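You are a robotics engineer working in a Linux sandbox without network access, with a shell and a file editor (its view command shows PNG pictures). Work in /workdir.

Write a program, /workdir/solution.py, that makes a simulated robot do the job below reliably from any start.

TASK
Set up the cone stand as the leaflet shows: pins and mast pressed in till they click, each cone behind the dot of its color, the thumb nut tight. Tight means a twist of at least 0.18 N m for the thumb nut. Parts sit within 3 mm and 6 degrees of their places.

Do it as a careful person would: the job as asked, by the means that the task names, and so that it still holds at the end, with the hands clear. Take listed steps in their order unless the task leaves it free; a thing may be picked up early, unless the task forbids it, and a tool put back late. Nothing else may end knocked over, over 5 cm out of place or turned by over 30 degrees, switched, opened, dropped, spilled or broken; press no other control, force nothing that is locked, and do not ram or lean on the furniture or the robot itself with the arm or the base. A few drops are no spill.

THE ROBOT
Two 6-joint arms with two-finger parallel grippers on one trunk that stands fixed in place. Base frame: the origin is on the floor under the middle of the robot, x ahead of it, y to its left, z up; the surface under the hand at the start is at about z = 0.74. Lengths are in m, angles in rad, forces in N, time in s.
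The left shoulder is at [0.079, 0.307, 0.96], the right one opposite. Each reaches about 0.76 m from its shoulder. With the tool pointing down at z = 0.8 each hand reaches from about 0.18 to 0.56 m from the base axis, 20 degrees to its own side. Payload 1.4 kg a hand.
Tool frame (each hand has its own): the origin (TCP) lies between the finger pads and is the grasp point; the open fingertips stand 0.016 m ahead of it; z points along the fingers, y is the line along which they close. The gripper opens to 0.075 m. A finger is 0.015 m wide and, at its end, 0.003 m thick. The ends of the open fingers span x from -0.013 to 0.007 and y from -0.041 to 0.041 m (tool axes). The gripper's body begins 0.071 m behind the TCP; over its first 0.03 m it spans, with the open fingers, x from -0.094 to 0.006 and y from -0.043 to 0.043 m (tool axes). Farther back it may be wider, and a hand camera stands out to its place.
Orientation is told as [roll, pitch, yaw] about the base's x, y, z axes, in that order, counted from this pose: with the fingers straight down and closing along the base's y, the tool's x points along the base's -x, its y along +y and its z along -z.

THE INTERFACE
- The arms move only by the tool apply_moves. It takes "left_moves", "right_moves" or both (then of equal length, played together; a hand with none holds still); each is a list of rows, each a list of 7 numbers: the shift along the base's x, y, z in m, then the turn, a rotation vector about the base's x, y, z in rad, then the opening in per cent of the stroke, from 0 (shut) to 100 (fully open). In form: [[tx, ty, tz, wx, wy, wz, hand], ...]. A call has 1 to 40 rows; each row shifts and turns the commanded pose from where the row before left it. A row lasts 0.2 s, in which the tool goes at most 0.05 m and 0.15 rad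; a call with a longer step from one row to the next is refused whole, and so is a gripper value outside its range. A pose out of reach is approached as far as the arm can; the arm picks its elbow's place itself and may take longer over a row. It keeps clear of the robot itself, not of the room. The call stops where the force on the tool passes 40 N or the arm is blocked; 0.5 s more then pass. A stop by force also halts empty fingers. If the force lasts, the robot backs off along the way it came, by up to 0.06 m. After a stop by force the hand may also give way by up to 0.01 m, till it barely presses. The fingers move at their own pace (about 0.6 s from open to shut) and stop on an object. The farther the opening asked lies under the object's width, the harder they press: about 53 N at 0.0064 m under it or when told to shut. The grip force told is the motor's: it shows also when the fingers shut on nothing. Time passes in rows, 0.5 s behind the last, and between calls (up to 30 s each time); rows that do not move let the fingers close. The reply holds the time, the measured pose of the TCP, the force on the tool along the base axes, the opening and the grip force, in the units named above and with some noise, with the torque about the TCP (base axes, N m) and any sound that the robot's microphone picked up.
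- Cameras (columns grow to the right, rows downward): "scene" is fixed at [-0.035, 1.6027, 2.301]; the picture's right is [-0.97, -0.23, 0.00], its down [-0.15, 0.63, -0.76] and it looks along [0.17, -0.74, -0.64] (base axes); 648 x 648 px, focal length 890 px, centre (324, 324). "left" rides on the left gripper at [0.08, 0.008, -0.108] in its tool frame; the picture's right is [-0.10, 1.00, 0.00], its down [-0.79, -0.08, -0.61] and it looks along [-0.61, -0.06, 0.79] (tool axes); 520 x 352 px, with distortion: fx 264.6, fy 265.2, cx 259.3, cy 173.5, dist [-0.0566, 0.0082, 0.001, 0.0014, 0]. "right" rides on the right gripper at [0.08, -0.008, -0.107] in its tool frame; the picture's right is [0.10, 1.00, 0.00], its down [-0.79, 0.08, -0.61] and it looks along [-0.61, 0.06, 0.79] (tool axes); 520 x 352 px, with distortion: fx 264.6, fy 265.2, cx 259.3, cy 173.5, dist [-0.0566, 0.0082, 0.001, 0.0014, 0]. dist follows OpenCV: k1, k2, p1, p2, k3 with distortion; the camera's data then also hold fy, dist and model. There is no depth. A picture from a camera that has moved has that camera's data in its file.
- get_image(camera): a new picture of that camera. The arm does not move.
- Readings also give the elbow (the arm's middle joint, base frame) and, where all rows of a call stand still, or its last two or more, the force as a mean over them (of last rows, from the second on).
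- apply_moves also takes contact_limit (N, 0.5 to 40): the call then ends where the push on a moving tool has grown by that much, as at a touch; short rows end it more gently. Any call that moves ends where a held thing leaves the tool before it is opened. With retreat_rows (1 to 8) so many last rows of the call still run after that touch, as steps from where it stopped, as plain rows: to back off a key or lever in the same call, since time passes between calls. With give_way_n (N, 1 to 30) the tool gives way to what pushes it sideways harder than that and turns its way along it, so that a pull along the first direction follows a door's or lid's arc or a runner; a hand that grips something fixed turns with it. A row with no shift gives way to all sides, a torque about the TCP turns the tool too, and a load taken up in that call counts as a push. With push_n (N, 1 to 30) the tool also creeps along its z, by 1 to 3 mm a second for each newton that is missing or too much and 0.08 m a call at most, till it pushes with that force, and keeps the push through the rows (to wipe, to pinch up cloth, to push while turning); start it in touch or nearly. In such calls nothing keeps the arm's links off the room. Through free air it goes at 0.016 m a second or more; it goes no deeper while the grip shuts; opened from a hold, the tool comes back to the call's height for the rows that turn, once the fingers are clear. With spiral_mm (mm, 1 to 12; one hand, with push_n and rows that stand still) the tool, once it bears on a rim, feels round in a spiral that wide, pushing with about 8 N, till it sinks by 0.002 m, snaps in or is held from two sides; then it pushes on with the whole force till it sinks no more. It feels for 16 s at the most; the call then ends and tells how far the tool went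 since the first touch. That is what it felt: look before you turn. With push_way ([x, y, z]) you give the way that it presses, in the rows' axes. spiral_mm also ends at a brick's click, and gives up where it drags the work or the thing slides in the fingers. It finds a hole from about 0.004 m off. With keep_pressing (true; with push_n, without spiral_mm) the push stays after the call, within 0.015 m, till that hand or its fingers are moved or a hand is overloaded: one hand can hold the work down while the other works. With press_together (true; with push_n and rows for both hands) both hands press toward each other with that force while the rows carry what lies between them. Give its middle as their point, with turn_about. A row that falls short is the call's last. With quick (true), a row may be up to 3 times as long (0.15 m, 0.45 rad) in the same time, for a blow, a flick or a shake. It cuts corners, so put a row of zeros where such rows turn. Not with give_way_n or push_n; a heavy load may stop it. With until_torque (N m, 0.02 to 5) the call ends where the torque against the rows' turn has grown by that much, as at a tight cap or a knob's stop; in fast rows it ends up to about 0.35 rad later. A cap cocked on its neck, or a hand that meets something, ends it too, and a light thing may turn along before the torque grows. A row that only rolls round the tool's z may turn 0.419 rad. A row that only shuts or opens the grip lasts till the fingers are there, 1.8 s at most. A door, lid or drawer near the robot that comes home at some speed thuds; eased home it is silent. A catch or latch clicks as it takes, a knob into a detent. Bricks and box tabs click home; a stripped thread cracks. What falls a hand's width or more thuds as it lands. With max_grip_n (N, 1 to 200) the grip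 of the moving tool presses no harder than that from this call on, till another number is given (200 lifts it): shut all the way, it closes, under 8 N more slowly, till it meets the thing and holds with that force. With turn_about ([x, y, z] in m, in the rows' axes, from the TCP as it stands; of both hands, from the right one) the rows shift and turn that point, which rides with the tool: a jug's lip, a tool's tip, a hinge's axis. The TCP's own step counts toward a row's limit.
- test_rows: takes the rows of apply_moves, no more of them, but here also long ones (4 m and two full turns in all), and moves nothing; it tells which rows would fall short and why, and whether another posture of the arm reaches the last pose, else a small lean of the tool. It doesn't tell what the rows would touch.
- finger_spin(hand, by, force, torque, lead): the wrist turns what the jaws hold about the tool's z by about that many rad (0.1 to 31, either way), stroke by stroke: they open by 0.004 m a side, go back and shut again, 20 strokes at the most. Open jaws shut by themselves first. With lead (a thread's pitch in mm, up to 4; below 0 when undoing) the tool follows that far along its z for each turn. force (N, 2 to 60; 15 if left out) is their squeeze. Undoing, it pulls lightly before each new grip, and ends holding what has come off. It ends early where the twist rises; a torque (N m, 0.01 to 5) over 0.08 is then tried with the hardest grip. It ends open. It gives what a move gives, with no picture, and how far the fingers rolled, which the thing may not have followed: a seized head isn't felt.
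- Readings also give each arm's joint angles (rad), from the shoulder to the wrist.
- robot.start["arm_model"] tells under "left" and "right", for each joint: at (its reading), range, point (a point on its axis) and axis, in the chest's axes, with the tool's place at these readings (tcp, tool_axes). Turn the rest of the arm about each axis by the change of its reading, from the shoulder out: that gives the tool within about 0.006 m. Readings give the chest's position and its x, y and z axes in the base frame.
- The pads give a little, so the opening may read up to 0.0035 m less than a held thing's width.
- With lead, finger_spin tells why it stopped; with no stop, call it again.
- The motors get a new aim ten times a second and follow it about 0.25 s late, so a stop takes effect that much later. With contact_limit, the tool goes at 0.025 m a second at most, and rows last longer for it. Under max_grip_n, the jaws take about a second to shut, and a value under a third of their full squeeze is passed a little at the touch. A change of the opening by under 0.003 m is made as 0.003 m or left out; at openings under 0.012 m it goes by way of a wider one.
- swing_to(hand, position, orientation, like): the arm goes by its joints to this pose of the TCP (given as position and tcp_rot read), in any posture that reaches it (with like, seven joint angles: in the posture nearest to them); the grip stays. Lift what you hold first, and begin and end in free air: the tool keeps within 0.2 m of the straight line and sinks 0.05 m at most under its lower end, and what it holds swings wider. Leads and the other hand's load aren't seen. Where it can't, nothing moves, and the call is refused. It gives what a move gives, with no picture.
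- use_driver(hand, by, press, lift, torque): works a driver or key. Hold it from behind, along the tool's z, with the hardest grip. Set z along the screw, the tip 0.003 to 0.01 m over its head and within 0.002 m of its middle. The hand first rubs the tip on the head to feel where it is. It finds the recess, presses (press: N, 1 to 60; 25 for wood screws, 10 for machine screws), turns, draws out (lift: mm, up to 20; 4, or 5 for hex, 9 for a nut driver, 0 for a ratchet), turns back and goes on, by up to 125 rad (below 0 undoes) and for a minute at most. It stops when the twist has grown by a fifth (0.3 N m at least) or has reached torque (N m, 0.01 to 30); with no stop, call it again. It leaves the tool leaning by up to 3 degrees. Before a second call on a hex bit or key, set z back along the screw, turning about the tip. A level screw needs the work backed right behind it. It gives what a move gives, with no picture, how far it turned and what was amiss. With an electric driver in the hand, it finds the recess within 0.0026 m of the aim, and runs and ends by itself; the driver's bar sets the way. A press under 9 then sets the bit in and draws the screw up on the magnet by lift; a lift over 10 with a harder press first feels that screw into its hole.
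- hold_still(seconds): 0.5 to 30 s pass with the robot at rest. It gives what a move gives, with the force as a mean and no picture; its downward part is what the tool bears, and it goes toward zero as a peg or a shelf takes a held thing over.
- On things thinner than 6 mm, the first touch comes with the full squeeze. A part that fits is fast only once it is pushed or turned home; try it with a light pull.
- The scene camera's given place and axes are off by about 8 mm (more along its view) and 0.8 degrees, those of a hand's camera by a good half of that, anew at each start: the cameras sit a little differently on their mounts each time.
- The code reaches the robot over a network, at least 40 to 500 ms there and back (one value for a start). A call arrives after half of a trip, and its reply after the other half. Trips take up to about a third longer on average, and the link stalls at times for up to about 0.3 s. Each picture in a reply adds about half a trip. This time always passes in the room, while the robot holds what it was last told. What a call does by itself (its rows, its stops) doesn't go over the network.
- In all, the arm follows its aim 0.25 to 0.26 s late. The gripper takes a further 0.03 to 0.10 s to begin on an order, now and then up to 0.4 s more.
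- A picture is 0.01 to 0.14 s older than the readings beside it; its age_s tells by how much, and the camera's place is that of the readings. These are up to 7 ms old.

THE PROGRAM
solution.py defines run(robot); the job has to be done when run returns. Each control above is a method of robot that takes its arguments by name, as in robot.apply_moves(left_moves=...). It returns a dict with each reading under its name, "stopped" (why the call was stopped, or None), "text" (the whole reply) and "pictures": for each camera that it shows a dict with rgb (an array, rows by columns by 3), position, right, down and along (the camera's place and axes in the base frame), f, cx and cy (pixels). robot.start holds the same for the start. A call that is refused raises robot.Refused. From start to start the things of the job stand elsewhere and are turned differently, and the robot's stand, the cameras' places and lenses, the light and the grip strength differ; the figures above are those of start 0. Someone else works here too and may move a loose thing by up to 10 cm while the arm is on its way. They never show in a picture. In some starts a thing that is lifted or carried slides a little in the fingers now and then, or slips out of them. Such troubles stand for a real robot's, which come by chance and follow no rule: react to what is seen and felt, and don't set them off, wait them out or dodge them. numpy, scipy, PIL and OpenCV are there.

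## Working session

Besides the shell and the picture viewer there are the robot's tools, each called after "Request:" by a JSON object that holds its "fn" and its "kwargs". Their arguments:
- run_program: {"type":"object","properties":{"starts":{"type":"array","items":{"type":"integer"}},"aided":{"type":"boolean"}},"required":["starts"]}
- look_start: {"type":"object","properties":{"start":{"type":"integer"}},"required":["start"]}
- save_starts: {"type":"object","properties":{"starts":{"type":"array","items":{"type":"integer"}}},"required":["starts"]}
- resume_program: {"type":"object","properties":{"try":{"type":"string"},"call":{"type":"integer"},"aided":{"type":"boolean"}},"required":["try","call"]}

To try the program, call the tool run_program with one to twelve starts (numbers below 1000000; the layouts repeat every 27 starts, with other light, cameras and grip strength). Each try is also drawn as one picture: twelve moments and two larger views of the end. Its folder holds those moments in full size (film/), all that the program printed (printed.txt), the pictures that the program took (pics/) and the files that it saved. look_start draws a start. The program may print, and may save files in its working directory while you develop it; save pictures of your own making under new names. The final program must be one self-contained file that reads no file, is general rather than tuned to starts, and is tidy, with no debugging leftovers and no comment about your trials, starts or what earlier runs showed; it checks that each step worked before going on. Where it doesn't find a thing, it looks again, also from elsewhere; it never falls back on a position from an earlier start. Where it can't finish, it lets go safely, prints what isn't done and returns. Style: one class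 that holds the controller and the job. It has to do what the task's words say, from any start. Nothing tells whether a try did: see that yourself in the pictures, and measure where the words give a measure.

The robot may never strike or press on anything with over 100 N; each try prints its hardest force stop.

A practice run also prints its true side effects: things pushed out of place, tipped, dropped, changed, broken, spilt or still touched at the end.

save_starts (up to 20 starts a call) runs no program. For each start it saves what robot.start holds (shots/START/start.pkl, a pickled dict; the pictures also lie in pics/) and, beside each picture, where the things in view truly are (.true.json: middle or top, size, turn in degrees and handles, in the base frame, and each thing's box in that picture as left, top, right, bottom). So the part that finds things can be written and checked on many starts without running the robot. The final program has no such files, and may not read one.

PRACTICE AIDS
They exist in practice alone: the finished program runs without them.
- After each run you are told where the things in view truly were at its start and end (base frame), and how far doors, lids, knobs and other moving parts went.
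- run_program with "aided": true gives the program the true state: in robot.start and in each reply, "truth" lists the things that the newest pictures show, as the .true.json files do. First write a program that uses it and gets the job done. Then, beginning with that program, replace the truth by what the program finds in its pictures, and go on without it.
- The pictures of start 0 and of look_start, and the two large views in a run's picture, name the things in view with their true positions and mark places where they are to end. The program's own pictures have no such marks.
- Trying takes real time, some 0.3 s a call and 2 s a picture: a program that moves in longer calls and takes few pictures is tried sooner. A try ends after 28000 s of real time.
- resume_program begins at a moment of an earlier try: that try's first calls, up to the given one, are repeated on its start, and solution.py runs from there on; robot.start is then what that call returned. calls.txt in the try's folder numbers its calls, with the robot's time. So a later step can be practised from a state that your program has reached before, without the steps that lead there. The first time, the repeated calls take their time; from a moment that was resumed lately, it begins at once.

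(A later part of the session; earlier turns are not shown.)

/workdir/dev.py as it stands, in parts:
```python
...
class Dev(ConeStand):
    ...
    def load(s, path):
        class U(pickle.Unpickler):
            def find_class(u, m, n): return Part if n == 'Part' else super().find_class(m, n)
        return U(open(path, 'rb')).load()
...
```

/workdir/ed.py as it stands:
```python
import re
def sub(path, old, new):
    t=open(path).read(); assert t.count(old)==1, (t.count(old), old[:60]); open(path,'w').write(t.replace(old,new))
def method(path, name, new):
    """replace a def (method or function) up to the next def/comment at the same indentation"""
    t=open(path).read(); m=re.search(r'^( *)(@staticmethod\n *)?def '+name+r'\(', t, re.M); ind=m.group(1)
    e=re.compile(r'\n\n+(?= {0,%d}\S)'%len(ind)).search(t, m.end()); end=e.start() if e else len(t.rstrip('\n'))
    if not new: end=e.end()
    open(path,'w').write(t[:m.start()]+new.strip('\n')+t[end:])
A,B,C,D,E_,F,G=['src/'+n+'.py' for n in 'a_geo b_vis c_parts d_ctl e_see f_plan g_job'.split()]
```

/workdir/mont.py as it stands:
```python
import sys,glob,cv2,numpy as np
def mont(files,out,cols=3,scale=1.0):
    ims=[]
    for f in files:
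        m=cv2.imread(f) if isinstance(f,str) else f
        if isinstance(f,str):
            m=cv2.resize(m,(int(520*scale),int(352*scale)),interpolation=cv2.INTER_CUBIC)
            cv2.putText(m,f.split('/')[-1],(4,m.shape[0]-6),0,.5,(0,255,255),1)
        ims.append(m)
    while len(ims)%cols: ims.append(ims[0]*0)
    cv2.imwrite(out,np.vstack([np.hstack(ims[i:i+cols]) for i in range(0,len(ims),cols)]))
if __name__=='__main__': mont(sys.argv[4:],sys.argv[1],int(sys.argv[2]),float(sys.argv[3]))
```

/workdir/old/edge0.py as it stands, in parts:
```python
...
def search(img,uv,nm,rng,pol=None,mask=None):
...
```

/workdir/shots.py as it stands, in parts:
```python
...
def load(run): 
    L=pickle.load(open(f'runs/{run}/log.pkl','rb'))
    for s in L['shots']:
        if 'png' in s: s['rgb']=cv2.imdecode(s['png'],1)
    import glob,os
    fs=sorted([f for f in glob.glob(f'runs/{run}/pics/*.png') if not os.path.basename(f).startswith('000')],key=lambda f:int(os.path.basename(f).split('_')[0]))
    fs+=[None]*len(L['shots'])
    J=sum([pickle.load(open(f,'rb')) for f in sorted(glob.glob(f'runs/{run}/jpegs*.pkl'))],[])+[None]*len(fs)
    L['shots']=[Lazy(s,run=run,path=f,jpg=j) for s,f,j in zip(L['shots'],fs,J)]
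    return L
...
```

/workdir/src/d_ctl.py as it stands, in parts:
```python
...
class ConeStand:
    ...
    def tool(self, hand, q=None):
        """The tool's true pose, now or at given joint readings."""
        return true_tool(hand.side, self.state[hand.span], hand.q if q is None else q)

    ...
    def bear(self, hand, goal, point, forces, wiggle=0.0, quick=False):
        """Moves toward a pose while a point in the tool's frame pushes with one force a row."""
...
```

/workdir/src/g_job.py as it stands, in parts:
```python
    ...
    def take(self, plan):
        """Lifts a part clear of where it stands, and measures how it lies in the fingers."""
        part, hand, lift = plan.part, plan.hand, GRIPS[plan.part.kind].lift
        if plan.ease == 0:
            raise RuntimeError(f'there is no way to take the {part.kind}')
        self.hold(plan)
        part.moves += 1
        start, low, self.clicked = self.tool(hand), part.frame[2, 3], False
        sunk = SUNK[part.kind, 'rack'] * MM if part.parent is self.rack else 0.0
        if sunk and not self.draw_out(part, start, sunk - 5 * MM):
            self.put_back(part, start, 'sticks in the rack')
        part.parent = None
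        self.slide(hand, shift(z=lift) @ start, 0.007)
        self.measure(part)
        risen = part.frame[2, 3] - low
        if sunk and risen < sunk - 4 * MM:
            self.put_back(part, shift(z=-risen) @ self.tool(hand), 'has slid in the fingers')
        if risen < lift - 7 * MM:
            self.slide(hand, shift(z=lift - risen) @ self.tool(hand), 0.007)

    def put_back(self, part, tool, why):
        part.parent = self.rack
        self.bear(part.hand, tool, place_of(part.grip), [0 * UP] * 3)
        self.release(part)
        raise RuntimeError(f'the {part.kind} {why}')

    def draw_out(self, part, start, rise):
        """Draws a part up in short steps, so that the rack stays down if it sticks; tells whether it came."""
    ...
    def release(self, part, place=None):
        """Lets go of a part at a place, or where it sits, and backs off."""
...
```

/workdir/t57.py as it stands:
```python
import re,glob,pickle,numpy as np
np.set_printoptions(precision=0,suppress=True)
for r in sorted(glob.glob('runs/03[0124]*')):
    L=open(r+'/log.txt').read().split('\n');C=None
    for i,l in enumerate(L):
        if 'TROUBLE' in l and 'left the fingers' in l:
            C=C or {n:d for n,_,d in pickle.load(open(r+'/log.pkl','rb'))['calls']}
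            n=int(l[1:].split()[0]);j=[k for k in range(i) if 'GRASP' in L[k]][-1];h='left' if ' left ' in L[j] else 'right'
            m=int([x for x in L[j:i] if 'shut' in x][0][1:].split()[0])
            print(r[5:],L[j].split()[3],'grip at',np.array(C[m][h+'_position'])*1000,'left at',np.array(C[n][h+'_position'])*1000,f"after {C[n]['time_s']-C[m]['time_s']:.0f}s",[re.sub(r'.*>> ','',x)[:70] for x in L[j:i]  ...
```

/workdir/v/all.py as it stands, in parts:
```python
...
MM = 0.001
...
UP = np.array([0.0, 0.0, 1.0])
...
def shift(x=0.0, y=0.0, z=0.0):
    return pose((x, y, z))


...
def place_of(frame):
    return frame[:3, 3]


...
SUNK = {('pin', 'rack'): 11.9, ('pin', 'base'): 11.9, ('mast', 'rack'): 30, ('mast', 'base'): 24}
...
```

View /workdir/runs/036_start194/film.png

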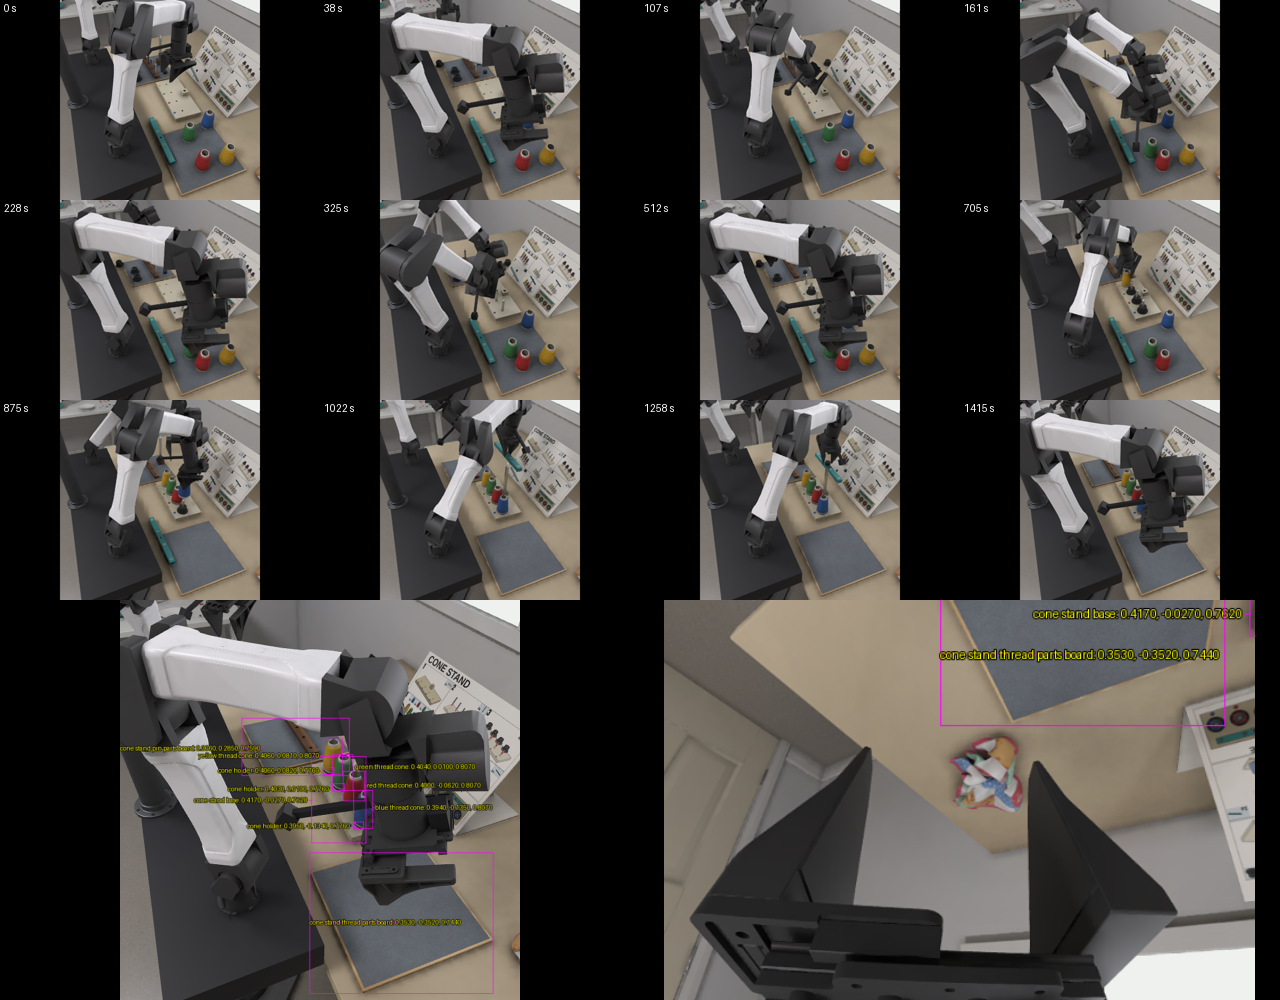

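```bash
cd /workdir && cat > pm.py <<'EOF'
import sys,glob,cv2,numpy as np
# pm.py RUN first last cols scale [x0 y0 x1 y1]
run,a,b,cols,sc=sys.argv[1],int(sys.argv[2]),int(sys.argv[3]),int(sys.argv[4]),float(sys.argv[5])
crop=list(map(int,sys.argv[6:10]))
fs=sorted((int(f.split('/')[-1].split('_')[0]),f) for f in glob.glob(f'runs/{run}/pics/*.png') if 'scene' not in f)
fs=fs[a:] if a<0 else [x for x in fs if a<=x[0]<=b]
ims=[]
for n,f in fs:
    im=cv2.imread(f)
    if crop: im=im[crop[1]:crop[3],crop[0]:crop[2]]
    im=cv2.resize(im,None,fx=sc,fy=sc,interpolation=cv2.INTER_CUBIC);cv2.putText(im,f.split('/')[-1][:-4],(4,16),0,0.55,(0,255,255),2);ims.append(im)
while len(ims)%cols: ims.append(ims[0]*0)
cv2.imwrite(sys.argv[10] if len(sys.argv)>10 else 'v/a.png',np.vstack([np.hstack(ims[k:k+cols]) for k in range(0,len(ims),cols)]));print([n for n,f in fs])
EOF
python3 pm.py 036_start194 -2 0 2 1.2 && cp v/a.png v/b.png; python3 pm.py 036_start196 231 295 3 0.9
```

```text
[875, 876]
[232, 236, 240, 241, 244, 245, 249, 250, 257, 258, 263, 264, 270, 272, 274, 282, 295]
```

View /workdir/v/b.png

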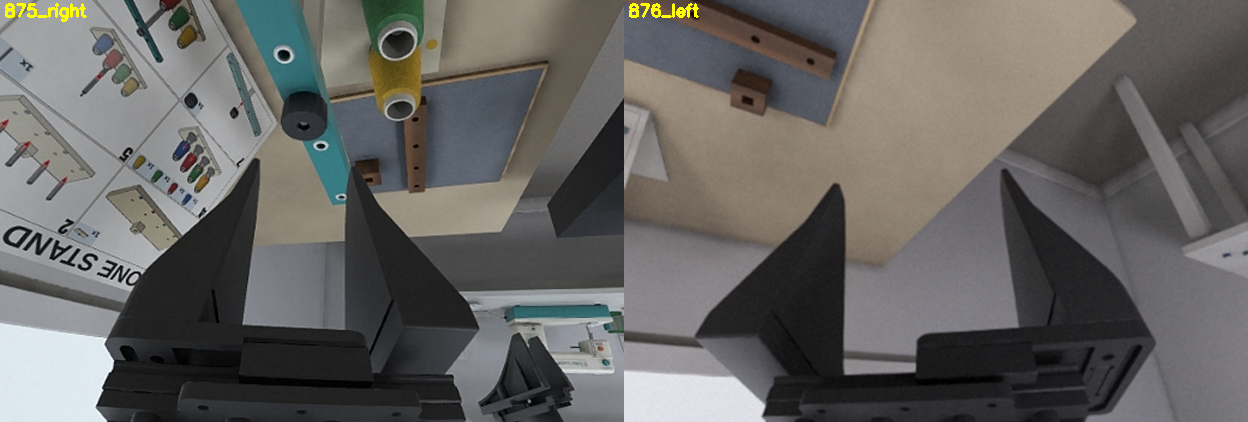

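View /workdir/v/a.png

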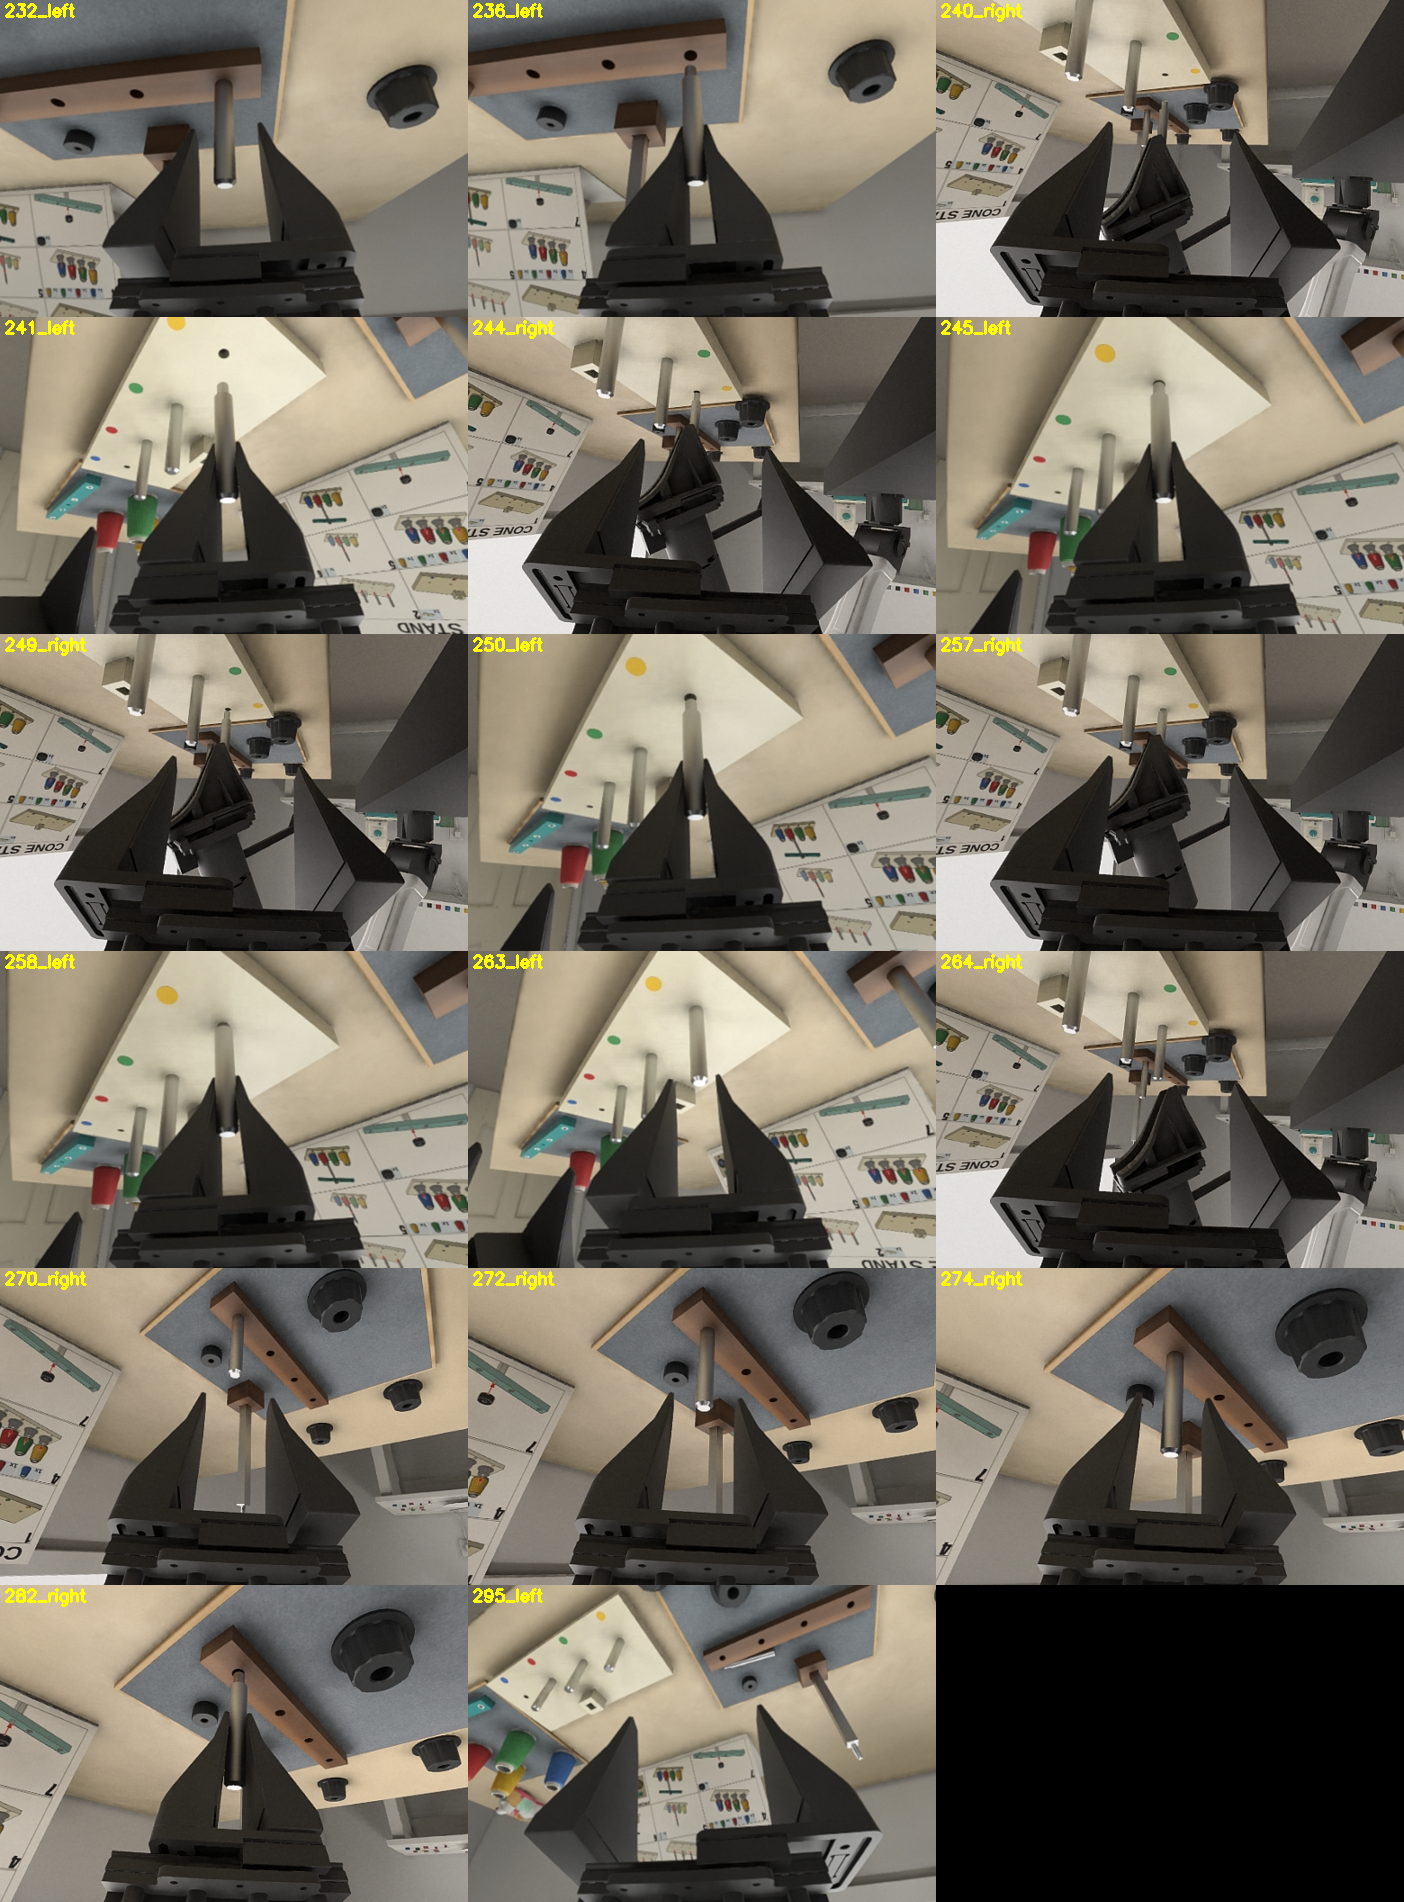

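```bash
cd /workdir && python3 - <<'EOF'
import json,numpy as np,cv2
np.set_printoptions(precision=4,suppress=True)
for n in ('232_left','236_left','274_right','282_right'):
    j=json.load(open(f'runs/036_start196/pics/{n}.json'));print(n,{k:(np.array(v) if isinstance(v,list) else v) for k,v in j.items() if k in('position','along','age_s','cx','cy')})
ims=[cv2.resize(cv2.imread(f'runs/036_start196/pics/{n}.png')[40:260,180:340],None,fx=3,fy=3,interpolation=cv2.INTER_CUBIC) for n in ('274_right','282_right')]
cv2.imwrite('v/a.png',np.hstack(ims))
EOF
sed -n 228,256p runs/036_start196/calls.txt | tr '\n' ';'; cat off.py
```

```text
232_left {'position': array([0.3186, 0.2897, 0.8749]), 'along': array([ 0.8842, -0.0901, -0.4582]), 'cx': 259.3, 'cy': 173.5, 'age_s': 0.026}
236_left {'position': array([0.3212, 0.2898, 0.8991]), 'along': array([ 0.8892, -0.0899, -0.4487]), 'cx': 259.3, 'cy': 173.5, 'age_s': 0.028}
274_right {'position': array([0.3555, 0.0052, 0.8791]), 'along': array([ 0.5828,  0.6623, -0.4709]), 'cx': 259.3, 'cy': 173.5, 'age_s': 0.053}
282_right {'position': array([0.3516, 0.0019, 0.8931]), 'along': array([ 0.5713,  0.6535, -0.4967]), 'cx': 259.3, 'cy': 173.5, 'age_s': 0.047}
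228 422.5 s apply_moves;229 423.7 s apply_moves;230 425.2 s apply_moves;231 427.7 s apply_moves;232 427.9 s get_image;233 429.8 s apply_moves;234 429.9 s get_image;235 431.7 s apply_moves;236 431.9 s get_image;237 433.2 s apply_moves;238 434.2 s apply_moves;239 435.9 s apply_moves;240 437.0 s apply_moves;241 438.0 s apply_moves;242 439.7 s apply_moves;243 440.8 s apply_moves;244 440.9 s get_image;245 443.3 s apply_moves;246 444.1 s apply_moves;247 445.2 s apply_moves;248 446.9 s apply_moves;249 447.9 s apply_moves;250 448.8 s apply_moves;251 449.9 s apply_moves;252 450.9 s apply_moves;253 456.3 s apply_moves;254 457.4 s apply_moves;255 460.9 s apply_moves;256 461.1 s get_image;import pickle,json,glob,sys,time,__main__
import os;_src=''.join(open(f).read() for f in sorted(glob.glob('/workdir/src/[a-z]_*.py')));open(f'/workdir/v/all{os.getpid()}','w').write(_src);os.replace(f'/workdir/v/all{os.getpid()}','/workdir/v/all.py');exec(compile(_src,'/workdir/v/all.py','exec'))
from shots import load
from mont import mont
np.set_printoptions(precision=1, suppress=True, linewidth=170)
def show(f): return f'{place_of(f)*1000} yaw {heading(f)/DEG:.1f} tilt {tilt_of(f)/DEG:.1f}'
def wide(x): return x.copy() if len(x)==39 else np.r_[x[:15],0,0,0,x[15:30],0,0,0,x[30:]]
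def widen(s):
    if len(s.state)==33:
        s.state=wide(s.state);k=np.r_[0:15,18:33,36:39];d=np.eye(39)*1e-12;d[np.ix_(k,k)]=s.doubt;s.doubt=d
        for i,h in enumerate(s.hands): h.span=slice(18*i,18*i+18)
def stand(run):
    class R: start=pickle.load(open(f'shots/{int(run.split("start")[1])%27}/start.pkl','rb'))
    return ConeStand(R)
def toshot(s,r,keep=False):
    h=s.hands[r['hand']=='right']
    if not keep: s.state=wide(r['state']); h.mount=r['mount']
    h.q=r['q'];h.opening=r['opening']
    sh=make_shot(dict(rgb=r['rgb'],f=r['f'][0],fy=r['f'][1],cx=r['c'][0],cy=r['c'][1],dist=r['lens']),np.eye(4));sh.hand=h;sh.q=r['q'];sh.opening=r['opening'];o=s.other(h);oq=r.get('oq');oq=s.joints(o,r['other']) if oq is None else oq;o.q=oq;o.opening=r.get('oo',.075);sh.other=(o,oq,o.opening);s.mark_gripper(sh);sh.rec=r
    return sh
def draw(sh,items,sc=2,crop=None,hidden=None):
    m=cv2.resize(sh.rgb[...,::-1].copy(),None,fx=sc,fy=sc,interpolation=cv2.INTER_CUBIC)
    for frame,outline,col in items:
        _,px,_,_=trace(sh,frame,outline)
        for p,v in zip(px,in_view(sh,px,hidden)):
            if v: cv2.circle(m,tuple(np.int32((p+.5)*sc-.5+.5)),1,col,-1) if sc>2.5 else m.__setitem__((int((p[1]+.5)*sc),int((p[0]+.5)*sc)),col)
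    if crop is not None:
        u,v,r=crop;M=np.float32([[1,0,-(u-r)*sc],[0,1,-(v-r)*sc]]).round();m=cv2.warpAffine(m,M,(int(2*r*sc),int(2*r*sc)))
    return m
KINDS = {'spool pin': 'pin', 'square mast': 'mast', 'cone holder': 'holder', 'thread guide bar': 'bar', 'thumb nut': 'nut'}
def tparts(truth):
    out=[]
    for t in truth or ():
        kind='cone' if t['name'].endswith('thread cone') else KINDS.get(t['name'])
        if kind:
            p=Part(kind,t['name'].split()[0] if kind=='cone' else None);p.frame=shift(*t['centre'])@spin((t['yaw']+90)*DEG)@shift(z=-t['size'][2]/2);p.tilt=t['tilt'];out.append(p)
    return out
def residuals(sh,frame,outline,hidden=None,reach=3):
    pts,px,n,sd=trace(sh,frame,outline);o,c=find_edges(sh,px,n,sd,reach);v=in_view(sh,px,hidden)&(c>.08)
    d=carry(inverse(sh.camera),pts)[:,2]
    return carry(inverse(frame),pts)[v]*1000,(o*d/265*1000)[v],(n)[v]
import os
def survey_runs(): return [r for r in sorted(os.listdir('runs')) if r[:3] in('017','018','019') and os.path.getsize(f'runs/{r}/log.pkl')>3e6]
def load_survey(run,tags=('first','high','survey')):
    s=stand(run);L=load(run)['shots'];last=[r for r in L if r['tag']=='low'][0]
    s.state=wide(last['state']);s.colours=['yellow','green','red','blue'];s.put(s.base,on_table(*s.state[-3:]))
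    for r in L: s.hands[r['hand']=='right'].mount=r['mount']
    shots=[toshot(s,r,True) for r in L if r['tag'] in tags]
    for h in s.hands: h.cream=np.median([np.median(sample(sh.smooth,px)[in_view(sh,px)],0) for sh in shots if sh.hand is h for px in[project(sh,carry(s.base.frame,PLAIN))] if in_view(sh,px).sum()>8],0)
    T={}
    for r in L:
        for t in r['truth']: T[t['name'],tuple(np.round(t['centre'][:2],2))]=t
    b=[t for t in T.values() if 'stand base' in t['name']][0]
    G=s.base.frame@inverse(shift(*b['centre'][:2],TABLE)@spin((b['yaw']+90)*DEG))
    P=tparts(T.values())
    for p in P: p.frame=G@p.frame
    return s,shots,P
def true_things(k):
    T={}
    for c in('scene','left','right'):
        for th in json.load(open(f'shots/{k}/pics/000_{c}.true.json'))['things']: T[(th['name'],tuple(th['centre']))]=th
    return list(T.values())
def true_stand(k):
    s=stand(f'start{k}');T=true_things(k);P=tparts(T);s.colours=['yellow','green','red','blue'];s.ceiling=TRAY;s.places=s.all_places();s.rims=[floor(.7)]
    b=[t for t in T if 'stand base' in t['name']][0];s.put(s.base,shift(*b['centre'][:2],TABLE)@spin((b['yaw']+90)*DEG))
    pins=sorted([place_of(p.frame) for p in P if p.kind=='pin'],key=lambda p:p[1]);d=pins[-1]-pins[0]
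    s.put(s.rack,shift(*np.mean(pins,0)[:2],TRAY)@spin(math.atan2(-d[0],d[1])))
    for p in s.lost():
        c=[q for q in P if q.kind==p.kind and q.colour==p.colour]
        if c: P.remove(c[0]);f=c[0].frame;s.put(p,f@spin(wrap(heading(f),math.pi)-heading(f)))
        else: s.parts.remove(p)
    for h in s.hands: h.q=s.joints(h,hand_pose((0.24,-0.45*h.side,1.03),-0.6*h.side,20*DEG));h.aim=h.read=s.tool(h)
    return s
def load_sv(k):
    s=stand(f'start{k}');s.__dict__.update(pickle.load(open(f'v/sv_start{k}.pkl','rb')));widen(s);s.block=s.parts[3];s.ceiling=TRAY;s.places=s.all_places();s.rims=s.rims or [floor(.7)]
    for p in s.parts: p.place=None;p.refits=0;p.moves=0
    for h in s.hands: h.q=s.joints(h,hand_pose((0.24,-0.45*h.side,1.03),-0.6*h.side,20*DEG));h.aim=h.read=s.tool(h)
    return s
def topmap(s,sc=1):
    m=np.zeros(s.bare.shape+(3,),np.uint8);m[s.bare]=(90,140,170);m[s.tray]=(150,120,100)
    pts=np.c_[CELLS.reshape(-1,2)]
    for b in s.blocks():
        x,y,yaw,hx,hy,r,lo,hi=b;d=pts-(x,y)
        ins=np.hypot(np.maximum(abs(d@(math.cos(yaw),math.sin(yaw)))-hx,0),np.maximum(abs(d@(-math.sin(yaw),math.cos(yaw)))-hy,0))<=r
        ins=ins.reshape(m.shape[:2]);m[ins]=m[ins]*.4+np.array((255,255,255) if hi<.77 and hy>.14 else (0,0,200))*.6
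    return cv2.resize(m[::-1,::-1],None,fx=sc,fy=sc,interpolation=cv2.INTER_NEAREST)
__main__.Part=Part
import types
sys.modules['partmod']=types.ModuleType('partmod');sys.modules['partmod'].Part=Part
def from_cp(path):  # noqa
    s=stand(path.split('/')[1]);s.__dict__.update(pickle.load(open(path,'rb')));widen(s);s.block=s.parts[3];s.failures=getattr(s,"failures",[]);s.levels=np.where(s.tray,TRAY,TABLE);[p.__dict__.setdefault("origin",None) for p in s.parts];return s
def at_shot(s,r):
    s.state=wide(r['state'])
    for h,m in zip(s.hands,r['mounts']): h.mount=m;h.load=None
    for p,d in zip(s.parts,r['parts']):
        p.frame,p.seat,p.grip,p.done=d['frame'],d['seat'],d['grip'],d['done'];p.hold=d.get('hold',p.grip);p.doubt=d.get("doubt");p.parent=None if d['parent'] is None else s.parts[d['parent']]
        p.hand=d['hand'] and s.hands[d['hand']=='right']
        if p.hand: p.hand.load=p
    sh=toshot(s,r);sh.hand.cream=r['cream'];return sh
```

View /workdir/v/a.png

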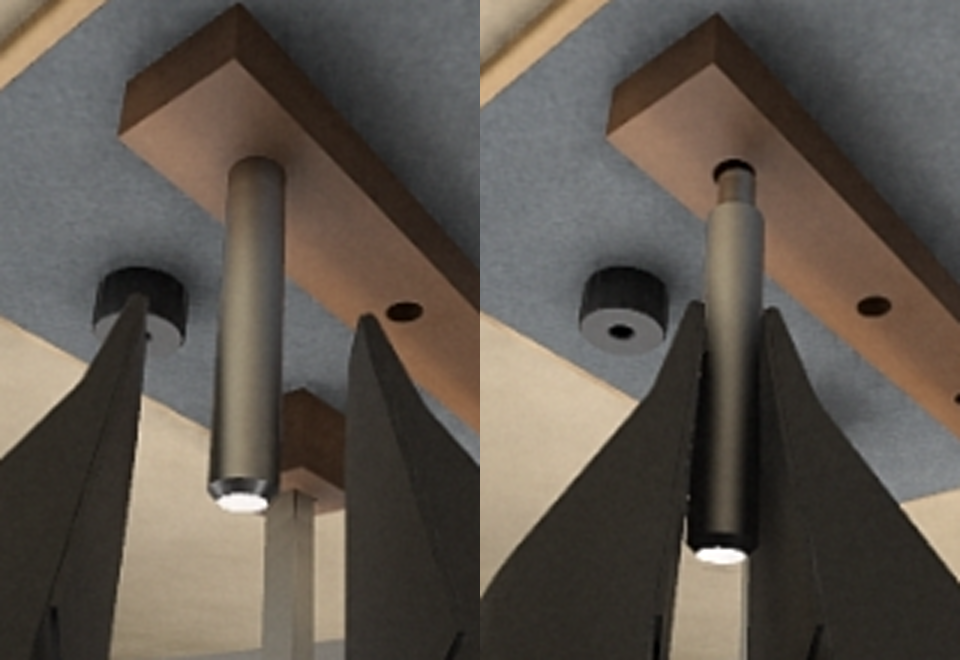

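```bash
cd /workdir && grep -l -e "has slid in" -e "sticks in" runs/*/log.txt; grep -h -e "has slid in" -e "sticks in" runs/*/log.txt | cut -c1-120; python3 - <<'EOF'
import glob,re,numpy as np
# first measure after a grasp of pin/mast: grip change
rows=[]
for f in sorted(glob.glob('runs/03[0-5]*/log.txt')):
    L=open(f).read().split('\n');g=None;draws=[]
    for l in L:
        if 'GRASP' in l: g=l.split('GRASP')[1].split();draws=[]
        elif 'REFIT' in l or 'PULL' in l: pass
        elif ' draw ' in l: draws.append(l.split('draw')[1])
        elif 'measure' in l and g:
            if g[0] in('pin','mast') and draws:
                v=np.array(re.findall(r'-?\d+\.\d*',l.split('grip')[1]),float)
                rows.append((f[5:17],g[0],g[1],g[g.index('lean')+1],len(draws),re.search(r'\[([\d., ]+)\] marks',l)[1],v))
            g=None
print(len(rows))
V=np.array([r[-1] for r in rows]);print(V.mean(0).round(1),V.std(0).round(1))
for r in sorted(rows,key=lambda r:r[-1][2])[:14]: print(r)
print([r for r in rows if r[4]>4])
EOF
```

```text
304
[-0.2  0.1  0.4 -0.  -0.4  0. ] [1.7 0.8 1.5 0.7 1.  0.1]
('030_start42/', 'mast', 'left', '43', 4, '0.91', array([ -5.6,   0.7, -13.8,   0.3,   3.5,   0.2]))
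('031_start44/', 'mast', 'left', '43', 6, '0.98', array([-11.2,   0.3,  -8.7,   0.2,   5. ,  -0.1]))
('034_start157', 'pin', 'left', '25', 1, '0.92', array([ 3.7, -0.2, -2.6, -0.4, -1.8, -0. ]))
('030_start42/', 'pin', 'left', '25', 1, '0.98', array([ 1.9, -0.1, -2.3, -0. , -1.1,  0. ]))
('031_start34/', 'pin', 'right', '25', 1, '0.79', array([-1. , -0.2, -1.8, -0.5,  0.6,  0. ]))
('034_start148', 'pin', 'left', '25', 2, '0.83', array([-0.9, -0.6, -1.8,  0.3,  0.6,  0. ]))
('030_start53/', 'pin', 'left', '25', 1, '0.93', array([ 0.1,  0.1, -1.7, -0.1, -0.4,  0. ]))
('031_start37/', 'pin', 'left', '25', 1, '0.87', array([-1. , -0.2, -1.7,  0.3, -0.3,  0. ]))
('032_start128', 'mast', 'left', '37', 4, '0.95', array([-0.3,  0.3, -1.7,  0.2,  0.4,  0.2]))
('034_start141', 'pin', 'left', '25', 1, '0.92', array([-0.6,  0.2, -1.5,  0.4, -0. ,  0. ]))
('035_start174', 'pin', 'left', '25', 1, '0.93', array([-2.3,  2. , -1.5,  0.7,  1.1,  0.1]))
('035_start183', 'pin', 'left', '25', 2, '0.96', array([-2.4, -1.1, -1.5, -0.8,  1.1,  0. ]))
('032_start126', 'pin', 'left', '25', 1, '0.97', array([-0.6, -0.1, -1.4, -0.4,  0.2,  0. ]))
('033_start7/l', 'pin', 'left', '38', 1, '0.99', array([-0.9,  0.8, -1.3,  0.6, -0.2, -0. ]))
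[('030_start28/', 'mast', 'left', '43', 5, '1.0', array([-1.2,  0.3,  2.9,  0.2, -0.1,  0.1])), ('030_start35/', 'mast', 'left', '18', 5, '1.0', array([-0.7,  0.1,  1.2,  0.2,  0.3,  0.1])), ('030_start40/', 'mast', 'left', '37', 6, '1.0', array([-1.3,  0.1, -0.5,  0. ,  0.4,  0.1])), ('030_start46/', 'mast', 'left', '37', 6, '0.96', array([-2.7,  0.4,  0.8,  0.3,  0.3, -0.3])), ('030_start48/', 'mast', 'left', '31', 6, '1.0', array([ 0.7,  1.4, -0.8,  0.6,  0.1, -0.2])), ('031_start29/', 'mast', 'left', '18', 5, '0.97', array([ 0.3,  0.4, -0.7,  0.2, -0.2, -0.3])), ('031_start36/', 'mast', 'left', '25', 6, '0.96', array([-0.2,  1. , -0.9,  0.4,  0.4,  0.1])), ('031_start37/', 'mast', 'left', '25', 5, '0.99', array([-2.6,  0.1,  1.6,  0.2,  0.6,  0. ])), ('031_start39/', 'mast', 'left', '31', 7, '0.99', array([ 0.3, -0.1,  0.2,  0.1, -0.5,  0.2])), ('031_start41/', 'mast', 'left', '37', 5, '0.99', array([ 1.6,  0.8,  0. ,  0.3, -0.6,  0. ])), ('031_start43/', 'mast', 'left', '25', 7, '0.99', array([-2.4, -0.1,  1.2, -0. ,  0.6,  0.2])), ('031_start44/', 'mast', 'left', '43', 6, '0.98', array([-11.2,   0.3,  -8.7,   0.2,   5. ,  -0.1])), ('031_start58/', 'mast', 'left', '18', 5, '0.99', array([-1. ,  0.4,  0.2,  0.2,  0.3,  0.1])), ('031_start59/', 'mast', 'left', '31', 6, '1.0', array([-2.7,  0.2, -0.8,  0.2,  0.7, -0.4])), ('032_start117', 'mast', 'left', '25', 5, '0.91', array([-1.2,  0.8,  0.5,  0.4,  0.3, -0.2])), ('032_start120', 'mast', 'left', '31', 5, '1.0', array([-1.6,  0.7,  0.2,  0.3,  0.5,  0.2])), ('032_start132', 'mast', 'left', '43', 5, '0.99', array([-3.2,  0.7,  0.5,  0.3,  0.8, -0.1])), ('033_start10/', 'mast', 'left', '25', 5, '0.99', array([-0.3,  1. ,  2.2,  0.4, -0. , -0. ])), ('033_start13/', 'mast', 'left', '49', 5, '1.0', array([-1.2,  0.1,  0.1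, -0. ,  0.4, -0.1])), ('033_start8/l', 'mast', 'left', '31', 6, '1.0', array([ 2.3, -0. , -0.3,  0.1, -1.1,  0.1])), ('034_start146', 'mast', 'left', '25', 5, '0.99', array([-3.4,  0.4, -0.8,  0.2,  1.2,  0. ])), ('034_start161', 'mast', 'left', '31', 6, '0.99', array([ 1.6,  1. ,  0.3,  0.4, -0.6, -0.1])), ('035_start162', 'mast', 'left', '43', 5, '1.0', array([-0.5,  0.8, -1. ,  0.6, -0. ,  0.1])), ('035_start163', 'mast', 'left', '43', 6, '0.99', array([-0.1, -0.5,  0.1,  0. , -0. , -0.1])), ('035_start167', 'mast', 'left', '31', 7, '0.99', array([-2.3,  0.5,  0.1,  0.2,  0.5, -0.2])), ('035_start171', 'mast', 'left', '25', 5, '1.0', array([-1.9,  0.9, -0.5,  0.4,  0.9,  0. ])), ('035_start172', 'mast', 'left', '25', 5, '0.98', array([-1.5,  1.4,  0.1,  0.5,  0.6,  0.1]))]
```

```bash
cd /workdir && cat > e29.py <<'EOF'
from ed import *
sub(G,"""        sunk = SUNK[part.kind, 'rack'] * MM if part.parent is self.rack else 0.0
        if sunk and not self.draw_out(part, start, sunk - 5 * MM):
            self.put_back(part, start, 'sticks in the rack')
""","""        if part.parent is self.rack and not self.draw_out(part, start, (SUNK[part.kind, 'rack'] - 5) * MM):
            self.bear(hand, start, place_of(part.grip), [0 * UP] * 3)
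            self.release(part)
            raise RuntimeError(f'the {part.kind} sticks in the rack')
""")
sub(G,"""        if sunk and risen < sunk - 4 * MM:
            self.put_back(part, shift(z=-risen) @ self.tool(hand), 'has slid in the fingers')
""","")
method(G,'put_back','')
EOF
python3 e29.py && sed -n 38,58p src/g_job.py; python3 t57.py 2>&1 | cut -c1-220 | tail -20; grep -h -e DROP -e FOUND runs/035_*/log.txt | cut -c1-170; cat vw.py shots.py
```

```text
    def take(self, plan):
        """Lifts a part clear of where it stands, and measures how it lies in the fingers."""
        part, hand, lift = plan.part, plan.hand, GRIPS[plan.part.kind].lift
        if plan.ease == 0:
            raise RuntimeError(f'there is no way to take the {part.kind}')
        self.hold(plan)
        part.moves += 1
        start, low, self.clicked = self.tool(hand), part.frame[2, 3], False
        if part.parent is self.rack and not self.draw_out(part, start, (SUNK[part.kind, 'rack'] - 5) * MM):
            self.bear(hand, start, place_of(part.grip), [0 * UP] * 3)
            self.release(part)
            raise RuntimeError(f'the {part.kind} sticks in the rack')
        part.parent = None
        self.slide(hand, shift(z=lift) @ start, 0.007)
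        self.measure(part)
        risen = part.frame[2, 3] - low
        if risen < lift - 7 * MM:
            self.slide(hand, shift(z=lift - risen) @ self.tool(hand), 0.007)

    def draw_out(self, part, start, rise):
031_start36 bar grip at [ 330. -395.  768.] left at [ 344. -347.  819.] after 5s ['stopped in row 5 (right hand): the held thing left the tool; the comma']
031_start38 nut grip at [468. 221. 774.] left at [ 410.  -21. 1015.] after 104s ['stopped in row 3 (left hand): the held thing left the tool; the comman']
031_start39 bar grip at [ 309. -378.  761.] left at [ 311. -378.  794.] after 4s ['stopped in row 1 (right hand): the held thing left the tool; the comma']
031_start39 nut grip at [439.  31. 980.] left at [ 419.   10. 1013.] after 273s ['stopped in row 6 (right hand): the held thing left the tool; the comma']
031_start39 nut grip at [440.  32. 980.] left at [ 417.   10. 1010.] after 28s ['stopped in row 6 (right hand): the held thing left the tool; the comma']
031_start39 nut grip at [441.  33. 980.] left at [ 423.   12. 1018.] after 27s ['stopped in row 6 (right hand): the held thing left the tool; the comma']
031_start39 nut grip at [441.  33. 981.] left at [ 416.    9. 1011.] after 29s ['stopped in row 6 (right hand): the held thing left the tool; the comma']
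031_start44 bar grip at [ 337. -233.  766.] left at [ 381. -223.  847.] after 5s ['stopped in row 3 (right hand): the held thing left the tool; the comma']
031_start44 cone grip at [ 532. -436.  815.] left at [ 571. -449.  932.] after 8s ['stopped in row 4 (right hand): the held thing left the tool; the comma']
031_start44 cone grip at [ 441. -298.  811.] left at [ 420. -143.  908.] after 12s ['stopped in row 12 (right hand): the held thing left the tool; the comm']
032_start110 cone grip at [ 518. -328.  808.] left at [ 583. -313.  881.] after 6s ['stopped in row 5 (right hand): the held thing left the tool; the comma']
032_start130 holder grip at [210. 187. 772.] left at [211. 185. 784.] after 2s ['stopped in row 2 (left hand): the held thing left the tool; the comman']
034_start157 cone grip at [ 377. -301.  820.] left at [ 439. -188.  918.] after 8s ['stopped in row 7 (right hand): the held thing left the tool; the comma']
034_start161 cone grip at [ 439. -413.  813.] left at [ 501. -423.  879.] after 8s ['stopped in row 5 (right hand): the held thing left the tool; the comma']
[77 t138] DROP holder 4 4
[93 t170] FOUND holder [267.1  -5.3 740.3] yaw -90.1 tilt 1.0 None ERR [0.6 1.7 0.3] tilt 1.0/0
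[487 t826] DROP cone 2 15
[503 t857] FOUND cone [ 440.8 -313.6  781.7] yaw 102.7 tilt 95.5 None ERR [ 0.2 -1.3  5.6] tilt 95.5/96
[554 t943] DROP mast 2 19
[609 t1057] DROP bar 3 37
[625 t1086] FOUND bar [ 308.6 -445.6  748.7] yaw 5.1 tilt 5.6 None ERR [-2.2 -2.6  0.6] tilt 5.6/0
[358 t647] DROP holder 7 22
[373 t676] FOUND holder [371.4 187.8 747.1] yaw -90.4 tilt 0.6 None ERR [-4.5  1.9 -0.9] tilt 0.6/0
[453 t811] DROP cone 7 24
[469 t844] FOUND cone [ 498.3 -434.6  749.3] yaw -91.4 tilt 0.5 None ERR [0.9 0.3 1.3] tilt 0.5/0
[607 t1067] DROP mast 5 17
[634 t1120] FOUND mast [548.1  88.1 752.6] yaw 154.7 tilt 92.4 None ERR [ 4.9  4.9 -2.4] tilt 92.4/94
[426 t854] DROP cone 6 16
[448 t910] FOUND cone [ 476.2 -145.   771.7] yaw 10.5 tilt 95.0 None ERR [  9.6   1.6 -11. ] tilt 95.0/81
[553 t1153] FOUND cone [ 475.2 -153.8  772.1] yaw 8.3 tilt 98.0 None ERR [ 11.2  -7.4 -12.9] tilt 98.0/82
[580 t1239] FOUND cone [ 475.4 -153.6  772.5] yaw 7.5 tilt 98.6 None ERR [ 12.1  -7.2 -13. ] tilt 98.6/82
[223 t423] DROP holder 3 28
[238 t451] FOUND holder [654.5 244.9 739.6] yaw -90.2 tilt 0.5 None ERR [-3.5  3.6 -0.4] tilt 0.5/0
[402 t745] DROP cone 7 24
[418 t780] FOUND cone [ 522.3 -335.6  771.2] yaw -9.8 tilt 97.3 None ERR [-3.7 -3.7  1.7] tilt 97.3/96
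[588 t1076] DROP mast 7 13
[613 t1121] FOUND mast [503.5 119.6 742.4] yaw 178.2 tilt 88.5 None ERR [ 2.4 -0.1 -1. ] tilt 88.5/90
[201 t374] DROP pin 6 15
[226 t427] FOUND pin [415.8  89.7 749.3] yaw 146.8 tilt 92.7 None ERR [ 6.1  3.3 -6.6] tilt 92.7/103
[293 t569] FOUND pin [415.1  93.3 748.2] yaw 148.1 tilt 93.5 None ERR [ 6.2  7.  -8.3] tilt 93.5/103
[220 t397] DROP pin 5 5
[245 t446] FOUND pin [351.3  62.  763.5] yaw -19.1 tilt 89.0 None ERR [-6.5 -1.2 -2.8] tilt 89.0/90
[94 t177] DROP pin 6 31
[117 t224] FOUND pin [407.6 395.6 749.8] yaw 108.1 tilt 90.0 None ERR [ 1.7 -1.7 -4.3] tilt 90.0/90
[270 t510] FOUND pin [367.  207.1 752.5] yaw 1.8 tilt 89.5 None ERR [ 2.3 -0.6 -1.2] tilt 89.5/90
[587 t1100] DROP cone 2 14
[603 t1134] FOUND cone [ 492.  -278.5  748.8] yaw -90.6 tilt 0.7 None ERR [-3.  -0.7  0.8] tilt 0.7/0
[648 t1200] DROP mast 8 13
[676 t1265] FOUND mast [495.8 -76.2 746.2] yaw -4.0 tilt 90.6 None ERR [ 3.  23.1 -0.8] tilt 90.6/90
[226 t432] DROP holder 5 17
[243 t474] FOUND holder [299.   -4.8 739.1] yaw -89.8 tilt 0.3 None ERR [ 2.   2.2 -0.9] tilt 0.3/0
[389 t728] DROP cone 3 24
[405 t766] FOUND cone [ 441.6 -369.3  749.3] yaw -90.2 tilt 0.4 None ERR [-3.4  0.2  1.3] tilt 0.4/0
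[425 t807] FOUND cone [ 351.6 -360.4  748.4] yaw -89.1 tilt 0.9 None ERR [-4.   0.   0.4] tilt 0.9/0
[569 t1047] DROP mast 6 13
[594 t1096] FOUND mast [513.1  27.4 740.1] yaw 2.2 tilt 86.2 None ERR [ 1.5 20.4 -3.6] tilt 86.2/93
[240 t480] DROP pin 4 8
[420 t891] FOUND pin [ 444.4 -429.1  745. ] yaw 91.0 tilt 90.3 None ERR [  -1.9 -343.9  -45.3] tilt 90.3/0
[463 t983] FOUND pin [374.1 416.1 750.9] yaw -93.8 tilt 90.0 None ERR [ 19.1 212.1  -4.1] tilt 90.0/94
[491 t1047] FOUND pin [ 426.8 -376.6  751.4] yaw 90.1 tilt 90.0 None ERR [ -19.1 -290.7  -38.6] tilt 90.0/0
[181 t316] DROP pin 4 10
[204 t355] FOUND pin [459.6 210.8 741.2] yaw -179.5 tilt 83.8 None ERR [ 12.4  -2.7 -17.4] tilt 83.8/74
[77 t154] DROP bar 7 40
[93 t189] FOUND bar [ 379.8 -201.4  733.8] yaw -5.5 tilt 20.5 None ERR [  6.2   9.  -15.7] tilt 20.5/90
[454 t777] DROP cone 5 24
[470 t811] FOUND cone [ 522.7 -322.9  749.1] yaw -91.3 tilt 0.5 None ERR [1.6 1.2 1.1] tilt 0.5/0
[617 t1040] DROP mast 4 17
[640 t1078] FOUND mast [ 579.3 -120.   753.8] yaw 175.9 tilt 90.0 None ERR [  20.1 -468.6   -6.2] tilt 90.0/100
[668 t1139] FOUND mast [557.6 140.3 741.2] yaw -4.3 tilt 85.8 None ERR [  6.9 -19.  -11.8] tilt 85.8/100
[821 t1402] DROP bar 5 29
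[837 t1432] FOUND bar [ 359.3 -246.9  747.6] yaw 86.3 tilt 1.4 None ERR [ 3.1 -1.5 -0.4] tilt 1.4/0
from off import *
# vw.py "RUN:[calls] RUN:[calls]" scale radius z cols: held part (red, as believed before the measure) in the shots taken at these calls
sc=float(sys.argv[2]) if len(sys.argv)>2 else 1;rad=int(sys.argv[3]) if len(sys.argv)>3 else 0;z=float(sys.argv[4])/1000 if len(sys.argv)>4 else 0;ims=[]
for item in sys.argv[1].split():
  run,sel=item.split(':');sel=eval(sel);L=load(run)['shots'];s=from_cp(sorted(glob.glob(f'runs/{run}/cp_*'))[0])
  for r in L:
    if r['n'] not in sel: continue
    sh=at_shot(s,r);items=[];c=carry(s.tool(sh.hand),(0,0,0));hid=None
    for p in s.parts:
        if p.hand:
            items.append((s.tool(p.hand)@p.grip,OUTLINES[p.kind],(0,0,255)));c=carry(items[-1][0],UP*z)
            if p.hand is not sh.hand: p.frame=items[-1][0];hid=s.masked(sh,p)
        elif p.frame is not None and carry(inverse(sh.camera),place_of(p.frame))[2]>.03 and p.kind in r['tag']:
            items.append((p.frame,outline_of(p),(0,255,0)))
            if rad and not any(q.hand for q in s.parts): c=carry(p.frame,UP*z)
    if os.environ.get('MASK'):
        hid=sh.hidden if hid is None else hid;e=(hid>0)&~(cv2.erode(hid,np.ones((3,3),np.uint8))>0);sh.rgb[e]=sh.rgb[e]//2+(127,127,0)
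    m=draw(sh,items,sc,(*project(sh,c),rad) if rad else None,hid);cv2.putText(m,f"{run[9:]}:{r['n']} {r['hand']} {r['tag']}",(4,16),0,.5,(0,255,255),1);ims.append(m)
mont(ims,'v/a.png',int(sys.argv[5]) if len(sys.argv)>5 else 3)
import sys,pickle,cv2,numpy as np
from mont import mont
class Lazy(dict):
    def __missing__(s,k):
        if k!='rgb': raise KeyError(k)
        return (cv2.imread(s['path']) if s['path'] else cv2.imdecode(s['jpg'],1))[...,::-1].copy()
def load(run): 
    L=pickle.load(open(f'runs/{run}/log.pkl','rb'))
    for s in L['shots']:
        if 'png' in s: s['rgb']=cv2.imdecode(s['png'],1)
    import glob,os
    fs=sorted([f for f in glob.glob(f'runs/{run}/pics/*.png') if not os.path.basename(f).startswith('000')],key=lambda f:int(os.path.basename(f).split('_')[0]))
    fs+=[None]*len(L['shots'])
    J=sum([pickle.load(open(f,'rb')) for f in sorted(glob.glob(f'runs/{run}/jpegs*.pkl'))],[])+[None]*len(fs)
    L['shots']=[Lazy(s,run=run,path=f,jpg=j) for s,f,j in zip(L['shots'],fs,J)]
    return L
if __name__=='__main__':
    L=load(sys.argv[1])['shots'];sel=eval('np.r_['+sys.argv[2]+']') if len(sys.argv)>2 else range(len(L))
    cols=int(sys.argv[3]) if len(sys.argv)>3 else 3;sc=float(sys.argv[4]) if len(sys.argv)>4 else 1
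    crop=eval(sys.argv[5]) if len(sys.argv)>5 else None
    ims=[]
    for i in sel:
        if i>=len(L): break
        s=L[i];m=s['rgb'][...,::-1]
        if crop: m=m[crop[1]:crop[3],crop[0]:crop[2]]
        m=cv2.resize(m,None,fx=sc,fy=sc,interpolation=cv2.INTER_CUBIC);cv2.putText(m,f"{i} c{s['n']} {s['hand'][0]} {s['tag']}",(4,m.shape[0]-6),0,.5,(0,255,255),1);ims.append(m)
    mont(ims,'v/a.png',cols);print(len(L))
```

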